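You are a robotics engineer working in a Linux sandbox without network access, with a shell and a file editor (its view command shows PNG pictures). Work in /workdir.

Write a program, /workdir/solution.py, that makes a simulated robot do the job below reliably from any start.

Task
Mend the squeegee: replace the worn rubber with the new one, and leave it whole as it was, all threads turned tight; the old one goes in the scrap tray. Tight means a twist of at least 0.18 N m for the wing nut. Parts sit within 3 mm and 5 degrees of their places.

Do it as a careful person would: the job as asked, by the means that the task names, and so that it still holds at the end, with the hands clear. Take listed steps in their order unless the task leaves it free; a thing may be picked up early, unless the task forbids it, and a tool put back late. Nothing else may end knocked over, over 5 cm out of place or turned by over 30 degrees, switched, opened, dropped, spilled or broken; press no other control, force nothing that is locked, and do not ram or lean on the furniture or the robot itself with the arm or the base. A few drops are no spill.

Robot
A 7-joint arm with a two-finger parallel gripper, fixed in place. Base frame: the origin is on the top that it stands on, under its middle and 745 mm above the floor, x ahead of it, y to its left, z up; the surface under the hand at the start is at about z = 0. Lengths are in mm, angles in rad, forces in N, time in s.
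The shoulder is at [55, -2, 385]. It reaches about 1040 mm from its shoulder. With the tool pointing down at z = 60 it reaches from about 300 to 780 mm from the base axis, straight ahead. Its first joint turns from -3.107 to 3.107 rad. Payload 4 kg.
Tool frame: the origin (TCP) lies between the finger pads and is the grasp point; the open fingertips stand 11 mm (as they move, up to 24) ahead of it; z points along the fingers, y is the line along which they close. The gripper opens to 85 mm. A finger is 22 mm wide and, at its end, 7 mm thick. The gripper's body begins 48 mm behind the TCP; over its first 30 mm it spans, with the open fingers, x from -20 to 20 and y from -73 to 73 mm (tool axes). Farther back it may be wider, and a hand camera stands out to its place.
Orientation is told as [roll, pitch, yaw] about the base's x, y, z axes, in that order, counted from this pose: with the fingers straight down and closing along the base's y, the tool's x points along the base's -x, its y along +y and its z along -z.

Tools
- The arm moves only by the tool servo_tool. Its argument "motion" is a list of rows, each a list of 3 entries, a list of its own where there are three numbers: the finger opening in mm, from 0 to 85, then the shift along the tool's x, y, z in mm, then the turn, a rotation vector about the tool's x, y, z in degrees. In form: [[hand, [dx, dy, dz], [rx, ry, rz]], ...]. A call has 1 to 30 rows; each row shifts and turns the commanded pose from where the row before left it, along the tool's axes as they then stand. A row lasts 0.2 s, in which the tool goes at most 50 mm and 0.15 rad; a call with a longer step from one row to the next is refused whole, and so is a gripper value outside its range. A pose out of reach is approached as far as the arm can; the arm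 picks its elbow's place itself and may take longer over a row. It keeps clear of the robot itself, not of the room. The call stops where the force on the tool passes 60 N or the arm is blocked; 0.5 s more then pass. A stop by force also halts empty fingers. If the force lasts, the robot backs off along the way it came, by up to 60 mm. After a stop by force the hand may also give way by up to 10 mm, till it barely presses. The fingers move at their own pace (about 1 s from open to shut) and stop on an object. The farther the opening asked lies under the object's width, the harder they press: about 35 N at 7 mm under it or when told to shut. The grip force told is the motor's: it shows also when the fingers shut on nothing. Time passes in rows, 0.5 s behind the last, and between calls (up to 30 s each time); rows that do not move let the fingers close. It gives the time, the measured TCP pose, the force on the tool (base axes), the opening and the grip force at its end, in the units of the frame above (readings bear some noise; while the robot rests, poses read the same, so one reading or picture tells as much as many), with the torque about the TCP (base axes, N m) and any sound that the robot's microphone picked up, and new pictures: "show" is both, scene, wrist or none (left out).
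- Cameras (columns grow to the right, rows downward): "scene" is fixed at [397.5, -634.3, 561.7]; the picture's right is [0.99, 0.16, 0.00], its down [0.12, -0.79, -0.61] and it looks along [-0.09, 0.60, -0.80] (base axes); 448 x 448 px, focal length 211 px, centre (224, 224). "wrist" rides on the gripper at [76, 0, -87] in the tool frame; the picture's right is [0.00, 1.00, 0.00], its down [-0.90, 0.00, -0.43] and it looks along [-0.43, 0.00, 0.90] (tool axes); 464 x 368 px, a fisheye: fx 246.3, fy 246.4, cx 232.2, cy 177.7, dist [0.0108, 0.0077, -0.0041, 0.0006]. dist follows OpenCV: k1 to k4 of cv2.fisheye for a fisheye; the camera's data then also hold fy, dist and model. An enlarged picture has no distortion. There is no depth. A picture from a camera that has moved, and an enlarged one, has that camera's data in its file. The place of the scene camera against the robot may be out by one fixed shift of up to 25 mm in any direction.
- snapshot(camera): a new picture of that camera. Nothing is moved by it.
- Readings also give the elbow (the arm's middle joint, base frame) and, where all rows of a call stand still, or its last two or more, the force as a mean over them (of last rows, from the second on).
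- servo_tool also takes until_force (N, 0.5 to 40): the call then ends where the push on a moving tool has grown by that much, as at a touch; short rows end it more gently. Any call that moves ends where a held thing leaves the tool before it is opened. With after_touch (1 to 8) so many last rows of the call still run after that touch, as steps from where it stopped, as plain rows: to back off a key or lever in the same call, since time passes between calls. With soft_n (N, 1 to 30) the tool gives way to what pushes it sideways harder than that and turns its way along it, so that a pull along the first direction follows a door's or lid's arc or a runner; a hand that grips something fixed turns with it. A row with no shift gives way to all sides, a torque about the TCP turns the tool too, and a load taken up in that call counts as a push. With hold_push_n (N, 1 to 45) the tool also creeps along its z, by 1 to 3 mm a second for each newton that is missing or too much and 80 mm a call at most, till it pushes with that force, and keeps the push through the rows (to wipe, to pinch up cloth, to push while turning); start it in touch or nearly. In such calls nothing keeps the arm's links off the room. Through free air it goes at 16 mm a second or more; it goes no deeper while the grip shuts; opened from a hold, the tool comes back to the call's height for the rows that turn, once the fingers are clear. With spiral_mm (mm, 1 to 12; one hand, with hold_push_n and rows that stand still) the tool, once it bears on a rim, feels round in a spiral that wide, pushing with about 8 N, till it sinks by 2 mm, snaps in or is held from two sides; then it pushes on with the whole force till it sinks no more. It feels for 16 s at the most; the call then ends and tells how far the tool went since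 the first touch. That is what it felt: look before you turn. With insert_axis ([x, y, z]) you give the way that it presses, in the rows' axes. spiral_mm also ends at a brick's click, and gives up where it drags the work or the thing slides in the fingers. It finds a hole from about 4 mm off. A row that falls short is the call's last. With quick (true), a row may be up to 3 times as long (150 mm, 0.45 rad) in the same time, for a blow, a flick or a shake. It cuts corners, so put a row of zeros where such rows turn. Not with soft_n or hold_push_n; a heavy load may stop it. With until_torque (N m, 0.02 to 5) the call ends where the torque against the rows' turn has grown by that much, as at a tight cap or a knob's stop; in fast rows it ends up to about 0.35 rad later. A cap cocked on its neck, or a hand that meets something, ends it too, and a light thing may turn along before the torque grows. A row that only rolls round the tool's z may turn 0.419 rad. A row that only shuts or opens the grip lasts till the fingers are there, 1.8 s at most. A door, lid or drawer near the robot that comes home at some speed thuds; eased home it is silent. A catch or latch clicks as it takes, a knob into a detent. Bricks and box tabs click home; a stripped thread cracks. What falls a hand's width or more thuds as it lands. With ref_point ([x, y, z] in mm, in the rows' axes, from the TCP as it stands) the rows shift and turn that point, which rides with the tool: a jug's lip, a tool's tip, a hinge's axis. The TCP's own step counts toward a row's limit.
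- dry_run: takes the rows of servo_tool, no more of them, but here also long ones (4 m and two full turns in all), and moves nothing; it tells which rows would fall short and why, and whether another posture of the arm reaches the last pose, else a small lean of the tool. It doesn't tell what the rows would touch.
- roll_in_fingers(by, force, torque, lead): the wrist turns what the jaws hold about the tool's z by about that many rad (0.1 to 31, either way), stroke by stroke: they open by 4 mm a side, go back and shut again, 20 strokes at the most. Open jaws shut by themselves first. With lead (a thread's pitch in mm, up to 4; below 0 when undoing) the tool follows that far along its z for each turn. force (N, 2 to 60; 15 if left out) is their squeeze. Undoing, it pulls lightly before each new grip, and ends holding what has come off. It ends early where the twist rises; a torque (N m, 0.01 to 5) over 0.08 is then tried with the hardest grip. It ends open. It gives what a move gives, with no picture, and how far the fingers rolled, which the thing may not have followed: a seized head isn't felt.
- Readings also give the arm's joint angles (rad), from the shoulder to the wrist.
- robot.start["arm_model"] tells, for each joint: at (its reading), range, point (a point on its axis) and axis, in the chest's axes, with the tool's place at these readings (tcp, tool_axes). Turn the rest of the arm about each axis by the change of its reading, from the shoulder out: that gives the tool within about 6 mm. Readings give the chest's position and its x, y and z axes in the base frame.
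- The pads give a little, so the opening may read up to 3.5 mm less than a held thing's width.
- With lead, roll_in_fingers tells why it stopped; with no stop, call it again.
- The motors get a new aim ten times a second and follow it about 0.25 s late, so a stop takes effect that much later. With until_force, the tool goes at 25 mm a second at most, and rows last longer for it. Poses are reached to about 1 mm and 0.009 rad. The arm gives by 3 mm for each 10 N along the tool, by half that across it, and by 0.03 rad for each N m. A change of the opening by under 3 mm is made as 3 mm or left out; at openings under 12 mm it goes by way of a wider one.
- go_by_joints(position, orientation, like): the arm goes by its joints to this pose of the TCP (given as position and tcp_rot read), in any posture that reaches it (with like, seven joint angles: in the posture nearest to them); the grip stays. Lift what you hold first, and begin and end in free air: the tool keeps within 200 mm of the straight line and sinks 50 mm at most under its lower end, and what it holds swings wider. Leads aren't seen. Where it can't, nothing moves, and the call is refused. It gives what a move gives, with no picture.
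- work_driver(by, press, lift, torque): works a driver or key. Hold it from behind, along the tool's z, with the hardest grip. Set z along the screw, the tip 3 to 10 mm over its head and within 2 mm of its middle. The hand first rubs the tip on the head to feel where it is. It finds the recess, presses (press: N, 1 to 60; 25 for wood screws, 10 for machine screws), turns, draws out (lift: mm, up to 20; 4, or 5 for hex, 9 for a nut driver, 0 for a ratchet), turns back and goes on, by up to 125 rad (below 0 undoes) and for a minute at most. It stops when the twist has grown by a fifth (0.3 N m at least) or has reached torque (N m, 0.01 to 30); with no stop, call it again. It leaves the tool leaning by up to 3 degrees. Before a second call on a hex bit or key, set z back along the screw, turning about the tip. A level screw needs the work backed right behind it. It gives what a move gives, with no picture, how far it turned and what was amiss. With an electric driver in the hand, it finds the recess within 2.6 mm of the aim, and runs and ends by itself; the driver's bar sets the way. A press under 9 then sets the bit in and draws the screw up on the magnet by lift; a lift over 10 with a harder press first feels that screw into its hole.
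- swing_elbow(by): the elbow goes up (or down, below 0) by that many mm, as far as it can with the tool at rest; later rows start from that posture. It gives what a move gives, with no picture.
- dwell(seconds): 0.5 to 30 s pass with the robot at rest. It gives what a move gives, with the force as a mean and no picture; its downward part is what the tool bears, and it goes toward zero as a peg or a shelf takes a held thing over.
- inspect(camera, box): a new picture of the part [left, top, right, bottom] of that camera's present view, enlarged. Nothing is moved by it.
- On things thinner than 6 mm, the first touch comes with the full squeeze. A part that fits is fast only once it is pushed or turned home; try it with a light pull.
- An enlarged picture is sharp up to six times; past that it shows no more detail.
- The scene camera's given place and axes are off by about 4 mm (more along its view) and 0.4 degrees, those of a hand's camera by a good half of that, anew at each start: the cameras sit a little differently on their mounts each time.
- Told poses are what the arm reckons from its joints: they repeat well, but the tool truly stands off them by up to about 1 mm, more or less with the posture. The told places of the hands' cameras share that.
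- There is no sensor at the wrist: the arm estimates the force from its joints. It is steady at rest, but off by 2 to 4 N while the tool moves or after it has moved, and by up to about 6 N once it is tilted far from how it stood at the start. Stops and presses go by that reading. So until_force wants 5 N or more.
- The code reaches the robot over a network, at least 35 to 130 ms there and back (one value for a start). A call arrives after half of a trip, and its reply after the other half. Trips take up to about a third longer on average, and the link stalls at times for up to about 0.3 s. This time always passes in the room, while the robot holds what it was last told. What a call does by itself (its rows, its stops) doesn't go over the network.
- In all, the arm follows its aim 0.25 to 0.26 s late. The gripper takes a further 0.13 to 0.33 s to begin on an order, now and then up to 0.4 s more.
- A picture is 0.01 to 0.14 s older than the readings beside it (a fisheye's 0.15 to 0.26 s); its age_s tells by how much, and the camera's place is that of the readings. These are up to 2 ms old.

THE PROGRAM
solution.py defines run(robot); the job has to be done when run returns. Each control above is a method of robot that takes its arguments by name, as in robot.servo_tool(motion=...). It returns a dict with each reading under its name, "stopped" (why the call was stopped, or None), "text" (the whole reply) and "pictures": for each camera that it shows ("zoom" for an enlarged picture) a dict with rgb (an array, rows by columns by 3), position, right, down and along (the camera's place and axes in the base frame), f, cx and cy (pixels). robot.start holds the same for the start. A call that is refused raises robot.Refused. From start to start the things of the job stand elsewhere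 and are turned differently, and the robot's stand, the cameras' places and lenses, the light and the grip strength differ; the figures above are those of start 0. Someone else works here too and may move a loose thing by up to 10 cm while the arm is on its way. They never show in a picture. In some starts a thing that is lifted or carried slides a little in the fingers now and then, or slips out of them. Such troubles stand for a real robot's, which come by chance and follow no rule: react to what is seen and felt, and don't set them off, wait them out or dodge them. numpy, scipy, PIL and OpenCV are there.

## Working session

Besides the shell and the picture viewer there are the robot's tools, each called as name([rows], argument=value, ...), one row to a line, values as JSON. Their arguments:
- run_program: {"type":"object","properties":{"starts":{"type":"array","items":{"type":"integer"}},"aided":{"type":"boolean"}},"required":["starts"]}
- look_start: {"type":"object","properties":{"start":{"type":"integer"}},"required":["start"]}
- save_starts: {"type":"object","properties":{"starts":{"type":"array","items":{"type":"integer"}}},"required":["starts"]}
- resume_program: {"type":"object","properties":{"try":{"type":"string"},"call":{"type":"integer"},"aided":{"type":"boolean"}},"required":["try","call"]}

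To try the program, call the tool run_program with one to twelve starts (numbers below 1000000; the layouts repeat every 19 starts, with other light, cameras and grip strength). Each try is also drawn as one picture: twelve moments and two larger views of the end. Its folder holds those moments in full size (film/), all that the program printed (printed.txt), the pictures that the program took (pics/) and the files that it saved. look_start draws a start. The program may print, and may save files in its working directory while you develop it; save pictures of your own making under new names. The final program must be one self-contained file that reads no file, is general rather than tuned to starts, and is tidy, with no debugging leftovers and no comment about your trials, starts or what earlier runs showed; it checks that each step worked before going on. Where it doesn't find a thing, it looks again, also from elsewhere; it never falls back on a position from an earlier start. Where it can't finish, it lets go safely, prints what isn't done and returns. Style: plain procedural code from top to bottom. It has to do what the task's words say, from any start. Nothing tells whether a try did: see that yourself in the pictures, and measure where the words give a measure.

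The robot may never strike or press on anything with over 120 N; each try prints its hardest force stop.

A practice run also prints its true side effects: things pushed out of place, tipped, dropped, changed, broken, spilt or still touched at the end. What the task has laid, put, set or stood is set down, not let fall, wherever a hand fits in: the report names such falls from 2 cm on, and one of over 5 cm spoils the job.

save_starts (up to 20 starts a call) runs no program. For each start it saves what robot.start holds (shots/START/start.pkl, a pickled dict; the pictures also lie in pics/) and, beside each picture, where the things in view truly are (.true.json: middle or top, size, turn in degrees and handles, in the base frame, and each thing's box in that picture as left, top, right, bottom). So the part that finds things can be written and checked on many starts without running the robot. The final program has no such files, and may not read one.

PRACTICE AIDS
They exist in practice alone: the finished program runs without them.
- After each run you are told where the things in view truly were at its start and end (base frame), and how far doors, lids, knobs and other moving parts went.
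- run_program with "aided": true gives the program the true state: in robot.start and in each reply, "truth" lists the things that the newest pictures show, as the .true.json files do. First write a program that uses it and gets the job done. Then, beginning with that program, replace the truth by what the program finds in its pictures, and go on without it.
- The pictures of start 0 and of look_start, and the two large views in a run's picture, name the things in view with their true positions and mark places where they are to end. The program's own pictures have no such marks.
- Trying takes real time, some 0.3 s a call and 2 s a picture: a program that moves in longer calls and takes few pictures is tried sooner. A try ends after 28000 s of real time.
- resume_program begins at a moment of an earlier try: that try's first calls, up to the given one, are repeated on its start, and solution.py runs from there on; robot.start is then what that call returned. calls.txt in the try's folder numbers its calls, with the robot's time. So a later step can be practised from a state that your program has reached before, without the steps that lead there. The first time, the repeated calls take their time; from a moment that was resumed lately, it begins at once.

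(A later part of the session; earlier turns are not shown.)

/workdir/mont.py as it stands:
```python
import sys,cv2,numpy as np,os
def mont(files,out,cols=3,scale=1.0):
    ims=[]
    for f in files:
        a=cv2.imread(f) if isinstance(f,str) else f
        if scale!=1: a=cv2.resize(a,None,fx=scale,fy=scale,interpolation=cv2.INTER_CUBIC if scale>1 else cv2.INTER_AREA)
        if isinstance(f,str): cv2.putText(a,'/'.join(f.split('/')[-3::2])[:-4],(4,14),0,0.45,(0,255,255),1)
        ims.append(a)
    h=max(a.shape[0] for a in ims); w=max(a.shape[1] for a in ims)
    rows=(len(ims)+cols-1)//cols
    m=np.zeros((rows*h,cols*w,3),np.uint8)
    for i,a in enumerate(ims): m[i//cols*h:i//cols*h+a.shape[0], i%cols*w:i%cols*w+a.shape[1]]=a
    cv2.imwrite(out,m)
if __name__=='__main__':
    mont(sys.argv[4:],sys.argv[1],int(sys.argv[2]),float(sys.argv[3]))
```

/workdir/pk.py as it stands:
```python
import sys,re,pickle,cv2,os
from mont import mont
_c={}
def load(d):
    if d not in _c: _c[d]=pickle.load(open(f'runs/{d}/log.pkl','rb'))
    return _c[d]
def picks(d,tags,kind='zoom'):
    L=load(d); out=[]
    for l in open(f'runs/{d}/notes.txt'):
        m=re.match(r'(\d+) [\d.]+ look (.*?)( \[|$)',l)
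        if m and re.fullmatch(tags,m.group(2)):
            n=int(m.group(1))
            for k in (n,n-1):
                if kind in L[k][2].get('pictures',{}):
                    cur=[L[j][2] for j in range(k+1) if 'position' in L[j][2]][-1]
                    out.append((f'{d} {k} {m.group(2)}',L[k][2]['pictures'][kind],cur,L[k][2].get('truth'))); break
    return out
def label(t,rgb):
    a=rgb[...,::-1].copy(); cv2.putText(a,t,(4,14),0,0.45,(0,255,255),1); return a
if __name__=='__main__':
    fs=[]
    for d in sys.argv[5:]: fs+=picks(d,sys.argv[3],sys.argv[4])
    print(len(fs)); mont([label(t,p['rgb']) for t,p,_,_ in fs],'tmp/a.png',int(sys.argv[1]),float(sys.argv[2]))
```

```bash
cd /workdir && sed -n 300,495p p3.py
```

```text
        for px, py, _ in apply(on_bench(thing["pose"]), thing["edges"][::4, :3]):
            busy |= np.hypot(xs - px, ys - py) < 6
    busy = np.pad(busy[1:-1, 1:-1], 1, constant_values=True).astype(np.float32)
    window = (2 * round(half_x / cell) + 1, 2 * round(half_y / cell) + 1)
    crowd = cv2.boxFilter(busy, -1, window, normalize=False, borderType=cv2.BORDER_REPLICATE)
    awkward = np.maximum(np.abs(np.linalg.norm(grid[..., :2] - arm["shoulder"][:2], axis=2) - 505) - 185, 0)
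    best = np.argmin(np.hypot(xs - x, ys - y) + 15 * crowd + 5 * awkward)
    return at(xs.flat[best], ys.flat[best], 0)


# Taking and laying down. A held thing has its pose in the tool frame as "hold".

def in_reach(T, opening):
    above = T @ shift(0, 0, -36)
    poses = way_to(above, opening)[3::4] + [above, T]
    return "would fall short" not in arm["robot"].dry_run(motion=rows_through(poses[-30:], opening))


def take(thing, grasps):
    """Closes the fingers on the thing by the best grasp in reach, shunning those that missed. Tells whether they hold it.

    A grasp is its drawback, the tool's pose in the thing's frame, the opening to come with and the widths that the fingers may find."""
    def drawback(grasp):
        return grasp[0] + 12 * sum(near(thing["pose"] @ grasp[1], T, 0.3 * thing["span"], 4) for T in thing["misses"])

    untangle()
    best = sorted(grasps, key=drawback)[:60]
    _, grasp, opening, (thinnest, thickest) = next((g for g in best if in_reach(thing["pose"] @ g[1], g[2])), best[0])
    T = thing["pose"] @ grasp
    if go_to(T @ shift(0, 0, -36), opening):
        if move(T @ shift(0, 0, -14), 5.0, until_force=9) or move(T, 2.0, until_force=7):
            move(here() @ shift(0, 0, -1))
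        arm["load"], thing["hold"] = thing, np.linalg.inv(here()) @ thing["pose"]
        if near(here(), T, 4, 0.1) and thinnest < grip(0) < thickest:
            thing["gripped"] = arm["reply"]["grip_width"]
            return True
        let_go(opening)
    print(f"Missed {thing['name']}.")
    thing["misses"].append(T)
    return False


def holding():
    """Whether the load is still between the fingers. If it isn't, the hand opens and draws back."""
    if arm["load"] and abs(arm["reply"]["grip_width"] - arm["load"]["gripped"]) > max(2.0, 0.15 * arm["load"]["gripped"]):
        thing = arm["load"]
        print(f"Lost hold of {thing['name']}.")
        let_go(thing["gripped"] + 12)
        x, y, z = on_bench(thing["pose"])[:3, 3]
        level = min(z, BAR_SEAT) if abs(x) < 110 and -36 < y < 85 else 0.0
        thing["pose"] = flat([*thing["pose"][:2, 3], level], yaw_of(thing["pose"]))
    return arm["load"] is not None


def let_go(opening):
    arm["load"]["pose"], arm["load"] = here() @ arm["load"]["hold"], None
    grip(min(opening, 85))
    move(raised(here() @ shift(0, 0, -20), 25), 20)


def give_up_load():
    """Lowers the load where it is till something bears it, and lets go."""
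    if holding():
        move(raised(here(), -3 - apply(here(), load_points())[:, 2].min()), 4, until_force=7)
    if holding():
        let_go(arm["load"]["gripped"] + 12)


def lift(height):
    """Raises the load straight up till its lowest point is at that height."""
    if holding():
        move(raised(here(), max(0.0, height - apply(here(), load_points())[:, 2].min())), 8)
    return holding()


def carry(T):
    arrived = go_to(T, arm["hand"]) or holding() and untangle() and holding() and go_to(T, arm["hand"])
    return holding() and arrived


def lower(T, height, force):
    """Brings the tool down on T from that height till the load bears. Gives how far above T that was."""
    move(raised(T, height + 3), 12)
    move(raised(T, height))
    move(raised(T, -3), max(1.0, (height + 3) / 28), until_force=force)
    return here()[2, 3] - T[2, 3]


def outline(thing):
    """Points of the thing, in the bench's frame."""
    return apply(on_bench(thing["pose"]), thing["edges"][:, :3])


def wedged(thing):
    """Whether the thing lies on the table with a part of it under the lip of a rubber on the squeegee."""
    points = outline(thing)
    raised_to_lip = apply(bench["frame"], points * [1, 1, 0] + (PLATE + 6) * UP)
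    return points[:, 2].max() < PLATE + 6 and np.abs(points[:, 0]).min() < 110 and gaps(raised_to_lip, loose_solids(thing)).min() < 3


def rake(thing):
    """Presses the shut fingertips on the thing and draws it a free way toward the front; a slab that stands on edge tips over.

    Tells whether there was such a way and the fingers met the thing."""
    points, solids, frame = outline(thing), obstacles(thing), bench["frame"]
    (x, y, _), top = points.mean(0), points[:, 2].max()
    y, body, options = min(y, -49.5) if wedged(thing) else y, apply(frame, points) + 2 * UP, []
    for quarter, angle, nearer in itertools.product(range(4), np.arange(-2, 3) * math.pi / 6, (0, 3, 6, 9)):
        T = upright(at(x, y - nearer, top + tip_length(0))[:3, 3], yaw_of(frame) + quarter * math.pi / 2)
        way, hand, allowed = rot(angle * UP) @ -frame[:3, 1], apply(T, hand_outline(0)), np.minimum(gaps(body, solids), 0) - 0.5
        if all(gaps(hand + d * way, solids).min() > -1 and np.all(gaps(body + d * way, solids) > allowed) for d in range(0, 31, 3)):
            options.append((abs(angle) + nearer / 6 + strain(T, 0, solids), T, way))
    if not options:
        return False
    _, T, way = min(options, key=first)
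    untangle()
    touched = go_to(raised(T, 40), 0) and not move(raised(T, 12), 12) and move(raised(T, -6), 1.5, until_force=7)
    if touched:
        pressing = raised(here(), -2.5)
        run_rows(rows_through([pressing, *line(pressing, shift(*(26 * way)) @ pressing, 3)], 0))
        thing["pose"] = shift(*(20 * way)) @ thing["pose"]
    move(raised(here(), 35), 8)
    return bool(touched)


def check_hold(slab):
    """Measures how the slab lies in the fingers now. Tells whether it could be made out."""
    if not holding():
        return False
    squeeze = shift(0, slab["middle"], 0) @ np.diag([1, slab["gripped"] / slab["width"], 1, 1]) @ shift(0, -slab["middle"], 0)
    model, guess, freedom = placed(slab, squeeze), here() @ slab["hold"], [5, 1.5, 3, 0.03, 0.08, 0.015]
    score, T = polish(model, guess, [look(apply(guess, slab["edges"][:, :3]))], freedom, 2.5)
    if score < 0.8:
        slid = [guess @ shift(0, 0, z) @ turn(0, a, 0) for z in (-4, 0, 4) for a in np.arange(-6, 7) * 0.06]
        _, guess = best_fit(model, slid, wide_view("wrist"), 100, 2.0, freedom)
        score, T = max((score, T), polish(model, guess, [look(apply(guess, slab["edges"][:, :3]))], freedom, 2.5), key=first)
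    if score > 0.6:
        slab["hold"] = np.linalg.inv(here()) @ T
    return score > 0.6


def slab_grasps(slab):
    """Grasps across the slab, each with its drawback. If the slab leans, the fingers may stand steeper than its sides."""
    slope = slab["pose"][2, 1]
    low_edge = -math.copysign(slab["width"] / 2, slope)
    slants = list(itertools.product((0, 0.12, 0.24, 0.36, 0.48), (1.6, 5.0))) if abs(slope) > 0.3 else [(0, 1.6)]
    for side, lean, along, (roll, rise) in itertools.product((0, math.pi), np.arange(-5, 6) * 0.08, np.arange(-75, 76, 15), slants):
        edge = shift(along, slab["middle"] + low_edge, rise + 11 * abs(math.sin(lean)))
        grasp = edge @ turn(-math.copysign(roll, slope), 0, 0) @ shift(0, -low_edge, 0) @ turn(0, lean, 0)
        yield 15 * abs(lean) + abs(along) / 6 + 8 * roll + rise, grasp @ upright([0, 0, tip_length(slab["width"] - 1)], side)


def slide_on_studs(slab, goal):
    """Feels the slab's holes onto the studs. Tells whether it went down."""
    height = STUD_TOP + 3 - goal[2, 3]
    for x, y, a in ((0, 0, 0), (1, 0, 0), (-1, 0, 0), (0, 1, 0), (0, -1, 0), (0, 0, 1), (0, 0, -1),
                    (1, 1, 0), (-1, -1, 0), (1, -1, 0), (-1, 1, 0)):
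        if not check_hold(slab):
            return False
        if lower(goal @ flat([1.3 * x, 1.3 * y, 0], 0.015 * a) @ np.linalg.inv(slab["hold"]), height, 10) < height - 12:
            return holding()
        if not lift(CARRY_HEIGHT):
            return False
    return False


def hover(slab, place):
    return carry(raised(place, CARRY_HEIGHT - place[2, 3]) @ np.linalg.inv(slab["hold"]))


def set_down(slab, place):
    """Lays the held slab down level at the place below it. Tells whether it came to rest there."""
    check_hold(slab)
    return holding() and lower(place @ np.linalg.inv(slab["hold"]), 30, 7) < 8 and holding()


def by_studs(T):
    return near(T, at(0, 0, BAR_SEAT), 15, 4)


def draw_up(slab):
    """Lifts the held slab. One that sits cocked on the studs is set level first, or it would jam and take the squeegee along."""
    S = slab["pose"]
    if by_studs(S) and tilt_of(S) > 0.04:
        high_corner = 110 * abs(S[2, 0]) + slab["width"] / 2 * abs(S[2, 1])
        move(flat(S[:3, 3] + high_corner * UP, yaw_of(S)) @ np.linalg.inv(slab["hold"]), 1.5)
    return lift(CARRY_HEIGHT)


def transfer(slab, goals):
    """Takes the slab to one of the goals, or else to a spare place. Tells whether it was laid at a goal."""
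    spare = bare_place(-90, -170, 125, 50)
    S, solids, width = find(slab), obstacles(slab), slab["width"]
    opening, spares = width + (7 if by_studs(S) else 11), [spare @ turn(0, 0, a) for a in (0, math.pi)]

    def easiest(places, grasp):
```

```bash
cd /workdir && cat trial.py; echo ------; cat devlog.py; echo ------; cat ed.py mk.sh; cp trial.py old/trial_slabdrop.py; cp p2.py old/p2_v32.py; cp p3.py old/p3_v32.py; ls old runs | head -150
```

```text
import random as _random
_rng = _random.Random(_START)
_LIMIT[0] = 2300
def _drop(t, T):
    rows = rows_through(way_to(T, 0), 0); w = float(t['gripped'] + 8)
    run_rows(rows[:-1] + [[w, rows[-1][1], rows[-1][2]], [w, STILL, STILL]])
    note('FORCED DROP', t, here() @ t['hold']); grip(0); holding()
def _guard(f, *a):
    t0 = arm['reply']['clock']
    try:
        f(*a); note('TRY ok', round(arm['reply']['clock'] - t0)); return True
    except RuntimeError as e:
        if 'dev limit' in str(e): raise
        note('TRY FAILED', str(e)); give_up_load(); return False
def mend(left):
    find_squeegee(); calibrate()
    old, bar = add_thing(OLD_RUBBER, at(0, 0, PLATE)), add_thing(BAR, at(0, 0, BAR_SEAT))
    nuts = [add_thing(dict(NUT, parking=(100 + 0.75 * x, -105)), at(x, 0, NUT_SEAT)) for x in STUDS]
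    tray, new = discover(TRAY, RED), discover(NEW_RUBBER, GREEN)
    for nut in nuts: park_nut(nut)
    def drop_slab(s, x, y, a):
        S, solids, width = find(s), obstacles(s), s['width']
        g = [(c + strain(S @ G, width + 7, solids), G, width + 7, (width - 5, width + 3)) for c, G in slab_grasps(s)]
        if take(s, g) and draw_up(s):
            T = min((at(x, y, CARRY_HEIGHT) @ turn(0, 0, a + k) @ np.linalg.inv(s['hold']) for k in ((0, math.pi) if s is bar else (0,))), key=lambda T: strain(T, width, solids))
            _drop(s, T); s['misses'] = []
    for k in range(4):
        drop_slab(bar, _rng.uniform(-20, 40), _rng.uniform(-48, -28), _rng.uniform(-0.08, 0.08))
        if not _guard(park_slab, bar, 95, -175): return
    for k in range(3):
        drop_slab(old, _rng.uniform(10, 150), _rng.uniform(-4, 12), _rng.uniform(-0.1, 0.1))
        if not _guard(scrap, old, tray): return
    for k in range(3):
        drop_slab(new, _rng.uniform(-40, 0), _rng.uniform(-30, -4), _rng.uniform(-0.15, 0.15))
        if not _guard(fit_slab, new, PLATE, assembly(None)): return
------


import pickle as _pickle, os as _os, traceback as _tb, time as _time
class _Logged:
    def __init__(self, robot):
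        self._r = robot; self.start = robot.start; self.Refused = robot.Refused; self.log = [('start', {}, robot.start)]
    def __getattr__(self, name):
        f = getattr(self._r, name)
        def call(**kw):
            r = f(**kw)
            self.log.append((name, kw, r))
            if name == 'swing_elbow': note('   SWING', self.log[-2][2].get('elbow'), r['elbow'], r['stopped'], _short(r))
            if name == 'servo_tool':
                odd = [l for l in r['text'].split('\n') if ('sound' in l or 'heard' in l or 'reach' in l or 'short' in l) and not l.startswith('stopped')]
                odd = [l.replace('out of reach, approached as far as the arm can', 'REACH').replace('(1 is at the shoulder)', '') for l in odd]
                if r['stopped'] or odd: note('   STOP', (r['stopped'] or '').split(';')[0].replace('stopped in ', '').replace('the force on the tool changed by as much as was asked', 'touch'), odd, _short(r))
            return r
        return call
_LOG, _ROBOT, _FITS, _DEPTH = [], [], [], [0]
_START = int(_os.getcwd().split('start')[-1]) if 'start' in _os.getcwd() else -1
def _short(r):
    return 'p %s F %s Tz %s w %s j %s' % (r['position'], r['contact_force'], r['wrist_torque'][2], r['grip_width'], np.round(r['joint angles'], 1).tolist())
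def _fmt(x):
    if isinstance(x, np.ndarray) and x.shape == (4, 4):
        T = on_bench(x) if 'frame' in bench else x
        return '<%.1f %.1f %.1f y%.1f t%.1f>' % (*T[:3, 3], math.degrees(yaw_of(T)), math.degrees(tilt_of(T)))
    if isinstance(x, dict): return x.get('name', 'model' if 'edges' in x else 'view')
    if isinstance(x, (tuple, list)): return '(' + ' '.join(_fmt(y) for y in x[:6]) + ')'
    if isinstance(x, (np.ndarray, float)): return str(np.round(x, 2).tolist())
    return str(x)[:150]
def note(*a):
    _LOG.append('%d %.0f ' % (len(_ROBOT[0].log) - 1, arm.get('reply', {}).get('clock', 0)) + ' ' * _DEPTH[0] + ' '.join(_fmt(x) for x in a))
    with open('notes.txt', 'a') as f: f.write(_LOG[-1] + '\n')
_NAMES = {'the clamp bar': 'clamp bar', 'the new rubber': 'new rubber', 'the worn rubber': 'worn rubber', 'a wing nut': 'wing nut', 'the scrap tray': 'scrap tray'}
def _true(thing, T):
    tr = next((r['truth'] for n, _, r in _ROBOT[0].log[::-1] if r.get('truth')), None)
    c = [x for x in tr or [] if x['name'] == _NAMES[thing['name']]]
    if not c: return ''
    mid = apply(T, (thing['edges'][:, :3].max(0) * [1, 1, 1] + thing['edges'][:, :3].min(0) * [1, 1, 0]) / 2)
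    n = min(c, key=lambda x: np.linalg.norm(x['centre'] - mid))
    return 'err %s yaw %.0f tilt %s' % (np.round(mid - n['centre'], 1).tolist(), (math.degrees(yaw_of(T)) - n['yaw'] + 90) % 180 - 90, n.get('tilt'))
def _wrap(name, before=False, extra=None, when=None):
    f = globals()[name]
    def g(*a, **k):
        if before: note('>', name, *a)
        _DEPTH[0] += 1
        try: out = f(*a, **k)
        finally: _DEPTH[0] -= 1
        if when is None or when(a, out): note(name, *([] if before else a[:1]), '=', out, *([extra(a, out)] if extra else []))
        return out
    globals()[name] = g
_make_view = make_view
def make_view(picture, camera):
    v = _make_view(picture, camera); v['call'] = len(_ROBOT[0].log) - 1; return v
_polish = polish
def polish(part, T, views, freedom, reach):
    out = _polish(part, T, views, freedom, reach)
    _FITS.append(dict(part=part.get('name') or {k: part[k] for k in ('edges', 'faces', 'solids')}, guess=T, q=out[0], T=out[1], calls=[v['call'] for v in views], error=eyes['wrist']['error'], frame=bench.get('frame')))
    return out
_st = lambda a, o: _short(arm['reply'])
_wrap('best_fit', when=lambda a, o: 'name' not in a[0])
_wrap('study', extra=lambda a, o: _true(a[0], o[1]))
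_wrap('calibrate', extra=lambda a, o: (untwist(eyes['wrist']['error']) * [1, 1, 1, 57, 57, 57], bench['frame'][:2, 3], math.degrees(yaw_of(bench['frame']))))
_wrap('measure_squeegee', extra=lambda a, o: (_FITS[-1]['q'], bench['frame'][:2, 3], math.degrees(yaw_of(bench['frame']))))
_wrap('go_to', when=lambda a, o: not o, extra=_st)
_wrap('untangle', when=lambda a, o: o, extra=_st)
_wrap('comes_tight', extra=_st); _wrap('borne_twist')
_wrap('check_hold', extra=lambda a, o: (_FITS[-1]['q'], untwist(np.linalg.inv(_FITS[-1]['guess']) @ _FITS[-1]['T']) * [1, 1, 1, 57, 57, 57], _true(a[0], here() @ a[0]['hold'])))
_wrap('take', extra=lambda a, o: (np.linalg.inv(a[0]['hold'])[:3, 3], 'lean', math.pi - tilt_of(a[0]['hold']), 'roll', present_roll(), _short(arm['reply'])) if 'hold' in a[0] else '')
_wrap('in_reach', when=lambda a, o: not o)
_wrap('comes_off', extra=_st)
_way_to = way_to
def way_to(T, hand):
    if arm['reply']['clock'] > _LIMIT[0]: _LIMIT[0] = 1e9; raise RuntimeError('dev limit')
    out = _way_to(T, hand); top = max(P[2, 3] for P in out) - max(here()[2, 3], T[2, 3])
    if top > 40 or (arm['load'] and top > 1): note('   lifted way', top, len(out), T)
    j = arm['reply']['joint angles']
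    return out
_LIMIT = [4000]
_wrap('sight_stud', extra=lambda a, o: ('in hand', untwist(np.linalg.inv(here() @ a[0]['hold']) @ o[1])[:2], _true(a[0], o[1])))
_wrap('stroke', extra=_st)
for _n in ('lower', 'screw_down'): _wrap(_n, extra=_st)
for _n in ('bare_place', 'slide_on_studs', 'set_down', 'set_on_stud', 'unscrew', 'pick_up_nut'): _wrap(_n)
for _n in ('transfer', 'park_nut', 'fit_nut', 'stand_nut', 'discover', 'rake'): _wrap(_n, before=True)
_holding = holding
def holding():
    had = arm['load']; out = _holding()
    if had and not out: note('LOST', had, had['pose'])
    return out
_search = search
def search(thing):
    note('SEARCH', thing, thing['pose'])
    for T in _search(thing):
        note('candidate', T); yield T
if _os.path.exists('/workdir/trial.py'): exec(open('/workdir/trial.py').read())
_run = run
def run(robot):
    lr = _Logged(robot); _ROBOT[:] = [lr]
    try:
        _run(lr)
    except Exception:
        _LOG.append(_tb.format_exc()); open('notes.txt', 'a').write(_LOG[-1]); raise
    finally:
        for n, kw, r in lr.log:
            for p in r.get('pictures', {}).values(): p['rgb'] = cv2.imencode('.png', p['rgb'])[1] if p['rgb'].ndim == 3 else p['rgb']
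        with open('log.pkl', 'wb') as f: _pickle.dump(lr.log, f)
        with open('fits.pkl', 'wb') as f: _pickle.dump(_FITS, f)
------
def sub(s,a,b):
    assert s.count(a)==1,(s.count(a),a); return s.replace(a,b)
def between(s,a,b,new):
    assert s.count(a)==1,(s.count(a),a)
    i=s.index(a); j=s.index(b,i); return s[:i]+new+s[j:]
cat p1.py p2.py p3.py devlog.py > solution.py && python3 -m py_compile solution.py
old:
aided.py
final_v22.py
motion.py
p1_v1.py
p1_v11.py
p1_v13.py
p1_v14.py
p1_v16.py
p1_v17.py
p1_v22.py
p2_v1.py
p2_v11.py
p2_v13.py
p2_v14.py
p2_v16.py
p2_v17.py
p2_v22.py
p2_v23.py
p2_v27.py
p2_v32.py
p3_v1.py
p3_v11.py
p3_v13.py
p3_v14.py
p3_v16.py
p3_v17.py
p3_v22.py
p3_v23.py
p3_v27.py
p3_v32.py
trial_bardrop.py
trial_drop.py
trial_groove.py
trial_hard.py
trial_hard_last.py
trial_nutdrop.py
trial_rebuild.py
trial_resume.py
trial_slabdrop.py

runs:
002_start0
003_start0
004_start0
005_start0
005_start1
005_start11
005_start18
005_start3
005_start8
006_start0
006_start1
006_start11
006_start13
006_start14
006_start3
006_start8
006_start9
007_start0
007_start1
007_start13
007_start14
007_start6
007_start9
008_start0
008_start1
008_start10
008_start11
008_start12
008_start17
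008_start18
008_start2
008_start4
008_start5
008_start6
008_start8
009_start0
009_start1
009_start10
009_start2
009_start4
009_start8
010_start6
011_start0
011_start1
011_start10
011_start11
011_start17
011_start18
011_start2
011_start3
011_start4
011_start5
011_start6
011_start8
012_start19
012_start20
012_start21
012_start22
012_start25
012_start26
012_start27
012_start28
012_start31
012_start33
012_start34
012_start37
013_start114
013_start115
013_start116
013_start117
013_start122
013_start123
013_start132
013_start209
013_start210
013_start211
013_start217
013_start220
014_start114
014_start115
014_start116
014_start117
014_start122
014_start123
014_start132
014_start209
014_start210
014_start211
014_start217
014_start220
015_start380
015_start381
015_start382
015_start385
015_start386
015_start387
015_start388
015_start390
015_start392
015_start395
015_start396
015_start398
016_start401
016_start402
016_start403
016_start404
016_start408
016_start410
```

```bash
cd /workdir && for d in runs/032_*; do echo "== $d"; grep -nE "TRY|FORCED|rake" $d/notes.txt | cut -c1-140; done
```

```text
== runs/032_start787
100:299 629 FORCED DROP the clamp bar <-1.9 -36.0 59.1 y-2.9 t0.1>
128:402 774 TRY FAILED the clamp bar can't be found
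== runs/032_start788
101:300 590 FORCED DROP the clamp bar <15.9 -29.5 58.5 y-4.4 t0.3>
107:327 622  > rake the clamp bar
109:332 635  rake = True
112:338 640 TRY ok 46
115:351 658 FORCED DROP the clamp bar <1.2 -35.1 58.6 y1.5 t0.0>
127:392 715 TRY ok 53
130:405 734 FORCED DROP the clamp bar <10.9 -35.1 59.5 y4.1 t0.3>
139:450 793  > rake the clamp bar
140:450 793  rake = False
161:518 895  > rake the clamp bar
162:518 895  rake = False
169:542 925  > rake the clamp bar
170:542 925  rake = False
177:560 950  > rake the clamp bar
178:560 950  rake = False
185:578 975  > rake the clamp bar
187:583 990  rake = True
197:614 1035 TRY FAILED the clamp bar can't be set aside
== runs/032_start790
100:305 604 FORCED DROP the clamp bar <17.9 -30.5 58.5 y-2.0 t0.1>
113:340 652 TRY ok 45
116:353 670 FORCED DROP the clamp bar <25.0 -38.1 58.7 y0.6 t0.4>
129:394 725 TRY ok 50
132:407 743 FORCED DROP the clamp bar <-4.2 -47.8 59.3 y-1.6 t0.2>
138:422 762  > rake the clamp bar
140:427 775  rake = True
147:445 797  > rake the clamp bar
148:445 797  rake = False
155:463 819  > rake the clamp bar
156:463 819  rake = False
163:481 840  > rake the clamp bar
164:481 840  rake = False
171:499 862  > rake the clamp bar
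172:499 862  rake = False
179:517 884  > rake the clamp bar
180:517 884  rake = False
187:535 905  > rake the clamp bar
188:535 905  rake = False
195:553 927  > rake the clamp bar
196:553 927  rake = False
199:559 933 TRY FAILED the clamp bar can't be set aside
== runs/032_start793
100:293 582 FORCED DROP the clamp bar <28.6 -32.6 59.3 y-3.3 t0.0>
113:334 637 TRY ok 51
116:347 656 FORCED DROP the clamp bar <-18.8 -38.8 59.3 y3.4 t0.3>
129:388 712 TRY ok 52
132:401 731 FORCED DROP the clamp bar <28.4 -35.9 58.3 y3.6 t0.5>
145:444 782 TRY ok 48
148:457 800 FORCED DROP the clamp bar <3.4 -32.2 59.1 y2.5 t0.2>
157:481 831  > rake the clamp bar
158:485 842  rake = False
165:503 863  > rake the clamp bar
166:507 874  rake = False
173:525 897  > rake the clamp bar
175:530 911  rake = True
191:583 978 TRY ok 174
194:597 997 FORCED DROP the worn rubber <24.0 8.5 59.1 y5.1 t0.3>
211:650 1076 TRY ok 74
214:663 1095 FORCED DROP the worn rubber <62.5 4.0 58.9 y-4.5 t0.3>
231:722 1194 TRY ok 94
234:735 1213 FORCED DROP the worn rubber <116.5 12.5 58.2 y1.7 t0.3>
247:786 1282 TRY ok 65
250:799 1304 FORCED DROP the new rubber <-5.2 -12.4 58.1 y2.7 t0.4>
265:858 1398 TRY ok 88
268:871 1413 FORCED DROP the new rubber <-1.4 -20.3 59.3 y-5.7 t0.2>
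274:895 1450  > rake the new rubber
276:900 1462  rake = True
282:915 1480  > rake the new rubber
284:920 1491  rake = True
290:941 1514  > rake the new rubber
292:946 1526  rake = True
298:961 1544  > rake the new rubber
300:966 1556  rake = True
306:981 1574  > rake the new rubber
308:986 1586  rake = True
314:1007 1611  > rake the new rubber
316:1012 1622  rake = True
322:1033 1646  > rake the new rubber
324:1038 1657  rake = True
330:1053 1676  > rake the new rubber
332:1058 1687  rake = True
335:1070 1698 TRY FAILED the new rubber doesn't go onto the studs
```

```bash
cd /workdir && cat old/trial_resume.py; cat show.py; cat t24.py
```

```text
_LIMIT[0] = 9000
_RUN = {763: '023_start763', 782: '027_start782', 785: '027_start785'}[_START]
_L0 = _pickle.load(open(f'/workdir/runs/{_RUN}/log.pkl', 'rb')); _F0 = _pickle.load(open(f'/workdir/runs/{_RUN}/fits.pkl', 'rb'))
_begin0, _cams0 = begin, set_up_cameras
def run(robot):
    class R: start = _L0[0][2]
    _begin0(R); _cams0({k: dict(p, rgb=cv2.imdecode(p['rgb'], 1)) for k, p in R.start['pictures'].items()})
    arm.update(robot=robot, reply=robot.dwell(seconds=0.5), hand=85.0)
    k = max(i for i, c in enumerate(_L0) if c[2].get('clock', 1e9) <= robot.start['clock'] + 0.01)
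    f = [f for f in _F0 if max(f['calls']) <= k][-1]
    eyes['wrist']['error'] = f['error']; bench.update(frame=f['frame'], things=[])
    def last(name, p=None): return [x['T'] for x in _F0 if x['part'] == name and max(x['calls']) <= k and x['q'] > 0.62 and (p is None or near(x['T'], at(*p), 25, 4))][-1]
    add_thing(TRAY, last('the scrap tray')); add_thing(NEW_RUBBER, last('the new rubber'))
    if _START == 763:
        add_thing(OLD_RUBBER, at(0, 0, PLATE)); add_thing(BAR, at(0, 0, BAR_SEAT)); add_thing(NUT, at(75, 0, NUT_SEAT)); add_thing(NUT, at(44, -105, 0))
        nut = add_thing(dict(NUT, parking=(100, -105)), last('a wing nut', (13, 4, 53))); model = assembly(OLD_RUBBER, bar=True)
        _fg = free_grasps; _once = [1]
        def fg(n): return [] if _once and _once.pop() else _fg(n)
        globals()['free_grasps'] = fg
    else:
        add_thing(BAR, last('the clamp bar')); model = assembly(None)
        for p in ((44, -105, 0), (98, -105, 0)) if _START == 782 else ((99, -104, 0), (156, -105, 0)): add_thing(NUT, at(*p))
        nut = add_thing(dict(NUT, parking=(156 if _START == 782 else 44, -105)), at(90 if _START == 782 else -65, 8, 33))
    print('parked', park_nut(nut)); measure_squeegee(model)
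"""show.py cols scale run:call[,call..] ...  -- the pictures of these calls with the fits made on them"""
exec(open('/workdir/dev.py').read())
ims=[]
for arg in sys.argv[3:]:
    run,calls=arg.split(':'); run=run.replace('/','_start'); setup(run); Fs=fits(run); L=load(run)
    for c in calls.split(','):
        k=int(c)
        while not L[k][2].get('pictures'): k-=1
        mine=[f for f in Fs if k in f['calls']]; v=view_at(run,k); best={}
        for f in mine:
            key=f['part'] if isinstance(f['part'],str) else len(f['part']['edges'])
            if key not in best or (len(f['calls']),f['q'])>(len(best[key]['calls']),best[key]['q']): best[key]=f
            eyes['wrist']['error']=f['error']
        a=overlay(v,[(PARTS[f['part']] if isinstance(f['part'],str) else f['part'],f['T']) for f in best.values()],1,text=' '.join('%.2f'%f['q'] for f in best.values()))
        b=np.zeros((464,464,3),np.uint8); b[:a.shape[0],:a.shape[1]]=a[:464,:464]; ims.append(b)
mont(ims,'/workdir/tmp/a.png',int(sys.argv[1]),float(sys.argv[2]))
exec(open('/workdir/dev.py').read())
run,a,b=sys.argv[1].replace('/','_start'),int(sys.argv[2]),int(sys.argv[3])
L=load(run); setup(run); F=[f['frame'] for f in fits(run) if f['frame'] is not None and max(f['calls'])<=b][-1]; bench['frame']=F
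for k in range(a,b+1):
    n,kw,r=L[k]
    if 'position' not in r: print(k,n,r['text'][:200].replace('\n',' ') if n=='dry_run' else ''); continue
    arm['reply']=r; T=on_bench(here()); m=kw.get('motion',[])
    print(k,n,len(m),m[-1] if m else '',{x:y for x,y in kw.items() if x not in('motion','show')},T[:3,3].round(1),'z',T[:3,2].round(2),'y',T[:3,1].round(2),'w',r['grip_width'],'F',r['contact_force'],(r['stopped'] or '')[:40],np.round(r['joint angles'],1) if len(sys.argv)>4 else '')
```

```bash
cd /workdir && sed -n 130,200p runs/032_start788/notes.txt | cut -c1-190; echo; sed -n 100,128p runs/032_start787/notes.txt | cut -c1-190; echo; sed -n 132,150p runs/032_start790/notes.txt | cut -c1-190;  echo; sed -n 148,190p runs/032_start793/notes.txt | cut -c1-190; sed -n 268,284p runs/032_start793/notes.txt | cut -c1-190
```

```text
405 734 FORCED DROP the clamp bar <10.9 -35.1 59.5 y4.1 t0.3>
408 739 LOST the clamp bar <11.0 -35.1 33.0 y4.1 t0.0>
411 744 bare_place 95 = <96.0 -174.0 0.0 y-0.0 t0.0>
411 744 > transfer the clamp bar (<96.0 -174.0 0.0 y-0.0 t0.0>)
414 747  bare_place -90 = <-90.0 -231.0 0.0 y-0.0 t0.0>
432 767  study the clamp bar = (0.49 <12.1 -58.2 30.5 y-177.4 t64.6>) err [1.9, -6.5, 21.1] yaw 5 tilt 90
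432 767  SEARCH the clamp bar <11.0 -35.1 33.0 y4.1 t0.0>
438 778  candidate <-205.8 -100.2 28.7 y-10.2 t30.5>
450 793  study the clamp bar = (0.69 <-222.7 -94.3 5.9 y-9.3 t44.7>) err [-232.9, -33.9, -1.9] yaw -7 tilt 90
450 793  > rake the clamp bar
450 793  rake = False
450 793 transfer = False
456 802 study the clamp bar = (0.65 <-222.5 -93.6 3.8 y-8.4 t41.6>) err [-232.7, -33.4, -3.7] yaw -6 tilt 90
459 808 bare_place 95 = <96.0 -174.0 0.0 y-0.0 t0.0>
459 808 > transfer the clamp bar (<96.0 -174.0 0.0 y-0.0 t0.0>)
462 811  bare_place -90 = <-90.0 -231.0 0.0 y-0.0 t0.0>
468 818  study the clamp bar = (0.64 <-213.4 -97.5 7.9 y-11.2 t41.0>) err [-223.6, -37.3, 0.4] yaw -9 tilt 90
475 834  take the clamp bar = False ([48.53, -0.49, 30.73] lean 0.16 roll -0.01 p [253.4, -261.0, 73.3] F [-1.4, 0.9, -0.2] Tz 0.06 w 34.8 j [0.3, 1.2, 0.7, 2.4, -0.4, -0.1, 0.3])
475 834 transfer = False
481 840 study the clamp bar = (0.59 <-221.8 -95.1 8.0 y-10.5 t40.2>) err [-232.0, -35.0, 0.6] yaw -8 tilt 90
484 847 bare_place 95 = <96.0 -174.0 0.0 y-0.0 t0.0>
484 847 > transfer the clamp bar (<96.0 -174.0 0.0 y-0.0 t0.0>)
487 850  bare_place -90 = <-90.0 -231.0 0.0 y-0.0 t0.0>
493 857  study the clamp bar = (0.64 <-204.2 -97.3 6.5 y-12.2 t40.1>) err [-214.5, -37.2, -0.9] yaw -10 tilt 90
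500 872  take the clamp bar = False ([76.95, -0.3, 30.54] lean 0.08 roll -0.0 p [287.2, -266.6, 75.4] F [-0.7, -0.1, -0.3] Tz -0.11 w 34.8 j [0.2, 1.1, 0.6, 2.4, -0.6, -0.2, 0.5])
500 872 transfer = False
506 878 study the clamp bar = (0.61 <-219.3 -94.6 9.6 y-11.0 t41.7>) err [-229.5, -34.3, 2.1] yaw -9 tilt 90
509 885 bare_place 95 = <96.0 -174.0 0.0 y-0.0 t0.0>
509 885 > transfer the clamp bar (<96.0 -174.0 0.0 y-0.0 t0.0>)
512 888  bare_place -90 = <-90.0 -228.0 0.0 y-0.0 t0.0>
518 895  study the clamp bar = (0.62 <-202.1 -93.6 2.4 y-11.2 t39.1>) err [-212.3, -33.5, -5.0] yaw -9 tilt 90
518 895  > rake the clamp bar
518 895  rake = False
518 895 transfer = False
530 909 study the clamp bar = (0.61 <-215.7 -92.4 6.1 y-14.2 t41.9>) err [-225.9, -32.2, -1.4] yaw -12 tilt 90
533 915 bare_place 95 = <96.0 -174.0 0.0 y-0.0 t0.0>
533 915 > transfer the clamp bar (<96.0 -174.0 0.0 y-0.0 t0.0>)
536 918  bare_place -90 = <-90.0 -228.0 0.0 y-0.0 t0.0>
542 925  study the clamp bar = (0.61 <-213.1 -93.1 5.0 y-8.1 t42.8>) err [-223.2, -32.8, -2.6] yaw -6 tilt 90
542 925  > rake the clamp bar
542 925  rake = False
542 925 transfer = False
548 934 study the clamp bar = (0.62 <-221.0 -90.5 3.7 y-8.5 t42.7>) err [-231.1, -30.2, -3.9] yaw -6 tilt 90
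551 940 bare_place 95 = <96.0 -174.0 0.0 y-0.0 t0.0>
551 940 > transfer the clamp bar (<96.0 -174.0 0.0 y-0.0 t0.0>)
554 943  bare_place -90 = <-90.0 -231.0 0.0 y-0.0 t0.0>
560 950  study the clamp bar = (0.65 <-221.0 -88.7 0.8 y-8.6 t42.7>) err [-231.2, -28.4, -6.8] yaw -6 tilt 90
560 950  > rake the clamp bar
560 950  rake = False
560 950 transfer = False
566 958 study the clamp bar = (0.64 <-220.8 -89.0 1.5 y-10.1 t42.7>) err [-230.9, -28.7, -6.0] yaw -8 tilt 90
569 964 bare_place 95 = <96.0 -174.0 0.0 y-0.0 t0.0>
569 964 > transfer the clamp bar (<96.0 -174.0 0.0 y-0.0 t0.0>)
572 968  bare_place -90 = <-90.0 -228.0 0.0 y-0.0 t0.0>
578 975  study the clamp bar = (0.63 <-222.0 -89.9 5.2 y-10.8 t46.0>) err [-232.2, -29.3, -2.7] yaw -9 tilt 90
578 975  > rake the clamp bar
581 983      STOP row 12: touch () p [189.5, -268.9, 48.8] F [1.5, -1.2, 0.7] Tz -0.1 w 0.0 j [-1.2, 0.8, -0.1, 2.4, -0.9, -0.1, 0.4]
583 990  rake = True
583 990 transfer = False
589 997 study the clamp bar = (0.68 <-216.8 -95.5 5.5 y-8.4 t42.8>) err [-226.9, -35.2, -2.1] yaw -6 tilt 90
592 1003 bare_place 95 = <96.0 -174.0 0.0 y-0.0 t0.0>
592 1003 > transfer the clamp bar (<96.0 -174.0 0.0 y-0.0 t0.0>)
595 1006  bare_place -90 = <-90.0 -231.0 0.0 y-0.0 t0.0>
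601 1013  study the clamp bar = (0.64 <-199.0 -99.0 6.3 y-13.1 t40.1>) err [-209.3, -38.8, -1.1] yaw -11 tilt 90
608 1029  take the clamp bar = False ([76.62, -0.06, 31.11] lean 0.08 roll -0.0 p [292.9, -270.1, 76.1] F [1.4, -0.1, -1.7] Tz -0.27 w 34.8 j [0.2, 1.1, 0.7, 2.4, -0.7, -0.2, 0.6])
608 1029 transfer = False
614 1035 study the clamp bar = (0.61 <-212.3 -91.7 0.6 y-10.7 t39.3>) err [-222.4, -31.6, -6.8] yaw -9 tilt 90
614 1035 TRY FAILED the clamp bar can't be set aside

299 629 FORCED DROP the clamp bar <-1.9 -36.0 59.1 y-2.9 t0.1>
302 633 LOST the clamp bar <-1.8 -36.0 0.0 y-2.9 t0.0>
305 638 bare_place 95 = <96.0 -174.0 0.0 y-0.0 t0.0>
305 638 > transfer the clamp bar (<96.0 -174.0 0.0 y-0.0 t0.0>)
308 641  bare_place -90 = <-90.0 -171.0 0.0 y-0.0 t0.0>
314 648  study the clamp bar = (0.48 <-7.2 -48.3 0.0 y-2.0 t0.0>) err [2.5, -1.4, -6.0] yaw -0 tilt 90
314 648  SEARCH the clamp bar <-1.8 -36.0 0.0 y-2.9 t0.0>
320 660  candidate <-342.7 3.4 2.8 y19.4 t46.0>
326 669  study the clamp bar = (0.55 <-332.1 0.9 7.4 y20.4 t58.8>) err [329.1, -55.6, -1.5] yaw 22 tilt 90
326 669  candidate <-342.7 3.2 3.3 y-160.5 t46.2>
332 675  study the clamp bar = (0.55 <-338.3 9.6 -7.0 y-160.1 t39.0>) err [334.8, -63.0, -14.3] yaw 22 tilt 90
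332 675  candidate <-344.2 -13.3 40.4 y21.6 t47.6>
346 694   go_to <-303.1 -29.8 105.6 y179.0 t162.8> = False p [791.2, 265.7, 100.9] F [-0.8, 0.2, -0.5] Tz 0.0 w 84.8 j [0.3, 1.2, 0.0, 0.7, -0.0, 0.9, -0.3]
351 698  study the clamp bar = (0.49 <-307.5 -31.0 2.8 y-156.2 t75.4>) err [300.6, -13.4, -7.7] yaw 26 tilt 90
354 705  candidate <-30.7 -354.1 45.9 y-179.8 t6.6>
360 713  study the clamp bar = (0.4 <16.3 -353.6 43.4 y-0.4 t6.3>) err [-21.5, 304.0, 37.4] yaw 2 tilt 90
360 713  candidate <62.9 -452.3 45.6 y88.9 t7.0>
366 722  study the clamp bar = (0.38 <94.3 -489.9 49.6 y-90.1 t0.6>) err [-98.8, 440.3, 43.6] yaw -88 tilt 90
366 722  candidate <62.2 -451.7 48.4 y-90.5 t4.8>
372 728  study the clamp bar = (0.37 <94.7 -489.4 51.4 y-90.2 t2.3>) err [-99.4, 439.7, 45.4] yaw -88 tilt 90
375 735  candidate <279.6 82.5 14.4 y-178.4 t107.0>
381 744  study the clamp bar = (0.0 <282.2 81.8 25.1 y-179.1 t108.1>) err [-287.1, -125.6, 11.3] yaw 3 tilt 90
384 750  candidate <213.1 -355.0 56.9 y-179.6 t16.1>
390 759  study the clamp bar = (0.34 <178.2 -360.7 60.6 y179.7 t9.7>) err [-181.7, 311.2, 54.5] yaw 2 tilt 90
390 759  candidate <213.1 -354.9 56.9 y0.4 t16.0>
396 765  study the clamp bar = (0.36 <179.5 -359.4 57.7 y-0.2 t11.0>) err [-183.0, 310.3, 51.6] yaw 2 tilt 90
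396 765  candidate <444.6 -454.6 4.3 y91.7 t6.2>
402 774  study the clamp bar = (0.46 <476.1 -502.6 10.1 y88.5 t4.0>) err [-480.3, 453.6, 4.1] yaw -90 tilt 90
402 774 TRY FAILED the clamp bar can't be found

407 743 FORCED DROP the clamp bar <-4.2 -47.8 59.3 y-1.6 t0.2>
410 747 LOST the clamp bar <-4.1 -47.9 0.0 y-1.6 t0.0>
413 752 bare_place 95 = <96.0 -174.0 0.0 y-0.0 t0.0>
413 752 > transfer the clamp bar (<96.0 -174.0 0.0 y-0.0 t0.0>)
416 755  bare_place -90 = <-90.0 -213.0 0.0 y-0.0 t0.0>
422 762  study the clamp bar = (0.85 <-6.1 -47.7 0.0 y-8.7 t0.0>) err [-126.0, -101.8, -59.0] yaw -9 tilt 180
422 762  > rake the clamp bar
425 768      STOP row 11: touch () p [335.9, 354.2, 35.6] F [-1.5, -0.5, 3.6] Tz 0.1 w 0.0 j [1.0, 0.9, 0.2, 1.9, -0.4, 0.4, -0.5]
427 775  rake = True
427 775 transfer = False
433 782 study the clamp bar = (0.89 <-17.1 -69.2 0.0 y-12.7 t0.0>) err [0.5, 0.1, 0.0] yaw 0 tilt 180
436 788 bare_place 95 = <96.0 -174.0 0.0 y-0.0 t0.0>
436 788 > transfer the clamp bar (<96.0 -174.0 0.0 y-0.0 t0.0>)
439 790  bare_place -90 = <-90.0 -213.0 0.0 y-0.0 t0.0>
445 797  study the clamp bar = (0.88 <-17.1 -69.3 0.0 y-12.6 t0.0>) err [0.5, 0.2, 0.0] yaw 0 tilt 180
445 797  > rake the clamp bar
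445 797  rake = False
445 797 transfer = False
451 803 study the clamp bar = (0.89 <-17.1 -69.2 0.0 y-12.6 t0.0>) err [0.5, 0.2, 0.0] yaw 1 tilt 180

457 800 FORCED DROP the clamp bar <3.4 -32.2 59.1 y2.5 t0.2>
460 804 LOST the clamp bar <3.4 -32.2 33.0 y2.5 t0.0>
463 808 bare_place 95 = <96.0 -204.0 0.0 y0.0 t0.0>
463 808 > transfer the clamp bar (<96.0 -204.0 0.0 y0.0 t0.0>)
466 811  bare_place -90 = <-102.0 -207.0 0.0 y0.0 t0.0>
472 818  study the clamp bar = (0.24 <12.6 22.8 33.0 y0.5 t0.0>) err [2.5, 81.2, 27.0] yaw -2 tilt 90
472 818  SEARCH the clamp bar <3.4 -32.2 33.0 y2.5 t0.0>
475 823  candidate <15.8 -59.8 10.4 y-172.6 t85.4>
481 831  study the clamp bar = (0.88 <8.4 -51.8 10.9 y-178.7 t93.3>) err [-1.5, 0.6, -1.4] yaw -2 tilt 90
481 831  > rake the clamp bar
485 842  rake = False
485 842 transfer = False
491 848 study the clamp bar = (0.88 <8.4 -53.2 12.7 y2.9 t93.1>) err [-1.3, -0.8, 0.4] yaw -0 tilt 90
494 854 bare_place 95 = <96.0 -204.0 0.0 y0.0 t0.0>
494 854 > transfer the clamp bar (<96.0 -204.0 0.0 y0.0 t0.0>)
497 856  bare_place -90 = <-99.0 -207.0 0.0 y0.0 t0.0>
503 863  study the clamp bar = (0.89 <8.1 -53.6 13.4 y2.8 t93.0>) err [-1.6, -1.3, 1.1] yaw -0 tilt 90
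503 863  > rake the clamp bar
507 874  rake = False
507 874 transfer = False
513 879 study the clamp bar = (0.88 <8.3 -53.2 12.8 y3.0 t93.2>) err [-1.4, -0.8, 0.5] yaw 0 tilt 90
516 885 bare_place 95 = <96.0 -201.0 0.0 y0.0 t0.0>
516 885 > transfer the clamp bar (<96.0 -201.0 0.0 y0.0 t0.0>)
519 888  bare_place -90 = <-99.0 -204.0 0.0 y0.0 t0.0>
525 897  study the clamp bar = (0.87 <8.1 -52.9 12.3 y2.9 t93.1>) err [-1.6, -0.5, -0.0] yaw -0 tilt 90
525 897  > rake the clamp bar
528 903      STOP row 13: touch () p [418.7, -298.2, 47.7] F [0.4, 1.0, 1.4] Tz 0.1 w 0.0 j [-0.9, 0.9, -0.3, 1.8, 0.5, 0.5, 0.3]
530 911  rake = True
530 911 transfer = False
542 922 study the clamp bar = (0.58 <11.8 -50.3 28.2 y1.1 t103.1>) err [1.8, 2.2, 14.8] yaw -2 tilt 90
545 927 bare_place 95 = <96.0 -201.0 0.0 y0.0 t0.0>
545 927 > transfer the clamp bar (<96.0 -201.0 0.0 y0.0 t0.0>)
548 930  bare_place -90 = <-99.0 -204.0 0.0 y0.0 t0.0>
554 937  study the clamp bar = (0.54 <16.5 -50.7 29.6 y0.1 t105.7>) err [6.5, 1.9, 15.9] yaw -3 tilt 90
554 937  SEARCH the clamp bar <11.8 -50.3 28.2 y1.1 t103.1>
557 940  candidate <8.5 -68.4 1.1 y-178.1 t12.0>
563 948  study the clamp bar = (0.9 <8.6 -70.3 0.0 y1.9 t0.0>) err [-1.4, -12.0, -6.0] yaw -1 tilt 90
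568 957  take the clamp bar = True ([-0.14, -0.4, 25.3] lean 0.0 roll 0.74 p [418.7, -306.5, 25.6] F [0.3, 1.4, 0.6] Tz 0.06 w 24.0 j [-0.9, 1.0, -0.3, 1.8, 0.5, 0.5, 0.3])
572 962   check_hold the clamp bar = True (0.89 [0.18, -1.43, 1.16, 0.19, 0.21, -0.02] err [-0.1, -0.9, 1.1] yaw 0 tilt 180)
575 971   lower <95.4 -200.3 24.6 y0.0 t179.7> = 0.97 p [506.5, -436.1, 25.6] F [-0.2, 1.0, 5.5] Tz 0.15 w 24.0 j [-0.9, 1.2, -0.4, 1.1, 0.5, 0.9, 0.5]
575 971  set_down the clamp bar = True
577 973 transfer = True
583 978 study the clamp bar = (0.92 <96.0 -201.3 0.0 y0.0 t0.0>) err [-0.9, -0.9, 0.0] yaw 0 tilt 180
871 1413 FORCED DROP the new rubber <-1.4 -20.3 59.3 y-5.7 t0.2>
874 1418 LOST the new rubber <-1.4 -20.3 33.0 y-5.7 t0.0>
880 1432 measure_squeegee model = None (0.8 [409.36, -235.46] 0.16)
880 1432 > transfer the new rubber (<-0.0 0.0 24.0 y-0.0 t0.0>)
883 1436  bare_place -90 = <-156.0 -171.0 0.0 y-0.0 t0.0>
895 1450  study the new rubber = (0.81 <-12.9 -34.3 -0.0 y-0.1 t0.0>) err [208.6, 73.3, -0.5] yaw -2 tilt 0
895 1450  > rake the new rubber
898 1455      STOP row 12: touch () p [396.9, -278.7, 32.7] F [0.1, 0.4, 0.9] Tz 0.11 w 0.0 j [-0.8, 0.9, -0.1, 1.9, 0.3, 0.3, 0.4]
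900 1462  rake = True
900 1462 transfer = False
906 1467 study the new rubber = (0.81 <-12.7 -34.5 -0.0 y-0.1 t0.0>) err [208.8, 73.0, -0.5] yaw -2 tilt 0
906 1467 > transfer the new rubber (<-0.0 0.0 24.0 y-0.0 t0.0>)
909 1473  bare_place -90 = <-156.0 -171.0 0.0 y-0.0 t0.0>
915 1480  study the new rubber = (0.8 <-12.8 -34.4 -0.0 y0.0 t0.0>) err [208.6, 73.1, -0.5] yaw -2 tilt 0
915 1480  > rake the new rubber
918 1484      STOP row 12: touch () p [397.5, -278.3, 32.5] F [0.6, 1.1, -1.2] Tz 0.03 w 0.0 j [-0.8, 0.9, -0.1, 1.9, 0.3, 0.3, 0.4]
920 1491  rake = True
```

```bash
cd /workdir && python3 show.py 3 1 032/788:450,435,432 032/787:314,317,326 && cat dev.py
```

```text
import sys,os,pickle,time
exec(open('/workdir/p1.py').read()+open('/workdir/p2.py').read()+open('/workdir/p3.py').read())
from pk import picks,label
from mont import mont
np.set_printoptions(precision=2,suppress=True,linewidth=200)
_c={}
def load(d):
    if d not in _c:
        _c.clear(); _c[d]=pickle.load(open(f'/workdir/runs/{d}/log.pkl','rb'))
    return _c[d]
def dec(p): return dict(p,rgb=cv2.imdecode(p['rgb'],1)) if p['rgb'].ndim<3 else p
def setup(run):
    s=load(run)[0][2] if isinstance(run,str) else run
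    if 'wrist' not in s.get('pictures',{}): s=load('023_'+run[4:])[0][2]
    class R: start=s
    begin(R); set_up_cameras({k:dec(p) for k,p in s['pictures'].items()})
def view_at(run,k):
    L=load(run); arm['reply']=[L[j][2] for j in range(k+1) if 'position' in L[j][2]][-1]
    p=dec(list(L[k][2]['pictures'].values())[-1]); v=make_view(p,L[k][1].get('camera','wrist'))
    v.update(tag=f'{run} {k}',raw=p['rgb'],tool=here(),truth=L[k][2].get('truth'),reply=arm['reply']); return v
def views(run,tags):
    out=[]
    for t,p,cur,tr in picks(run,tags):
        arm['reply']=cur; v=make_view(p,'wrist'); v.update(tag=t,raw=p['rgb'],tool=here(),truth=tr,reply=cur); out.append(v)
    return out
def fits(run): return pickle.load(open(f'/workdir/runs/{run}/fits.pkl','rb'))
PARTS={p['name']:p for p in (BAR,NEW_RUBBER,OLD_RUBBER,NUT,TRAY)}
def trueF(run):
    b=[x for x in load(run)[0][2]['truth'] if x['name']=='clamp bar'][0]
    return flat([*b['centre'][:2],0],math.radians(b['yaw']))
def overlay(v,items,scale=2,crop=None,text=''):
    a=cv2.resize(v['raw'][...,::-1],None,fx=scale,fy=scale,interpolation=cv2.INTER_CUBIC).copy()
    for part,T in items:
        e,_=visible(part,T,v); p=e[:,:3]
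        if not len(p): continue
        o,w=edge_offsets(v,e,0.35)
        for q,ww in zip((project(v,p)+0.5)*scale-0.5,w):
            cv2.circle(a,tuple(np.round(q*16).astype(int)),20,(0,int(255*ww),int(255*(1-ww))),-1,cv2.LINE_AA,4)
    if crop: a=a[crop[1]*scale:crop[3]*scale,crop[0]*scale:crop[2]*scale].copy()
    cv2.putText(a,v['tag'].replace('_start','/')+' '+text,(4,14),0,0.45,(0,255,255),1)
    return a
def six(T): return np.r_[T[:3,3],np.degrees(rotvec(T[:3,:3]))]
def calibrated(run):
    setup(run); eyes['wrist']['error'],F=pickle.load(open('/workdir/tmp/mounts.pkl','rb'))[run]; return F
def tru(v,name,near=None):
    c=[x for x in v['truth'] if x['name']==name]
    if not c: return None
    return min(c,key=lambda x:np.linalg.norm(np.array(x['centre'])-near)) if near is not None else c[0]
R6=['006_start%d'%i for i in (0,1,3,8,9,11,13,14)]; R7=['007_start%d'%i for i in (0,1,6,9,13,14)]
```

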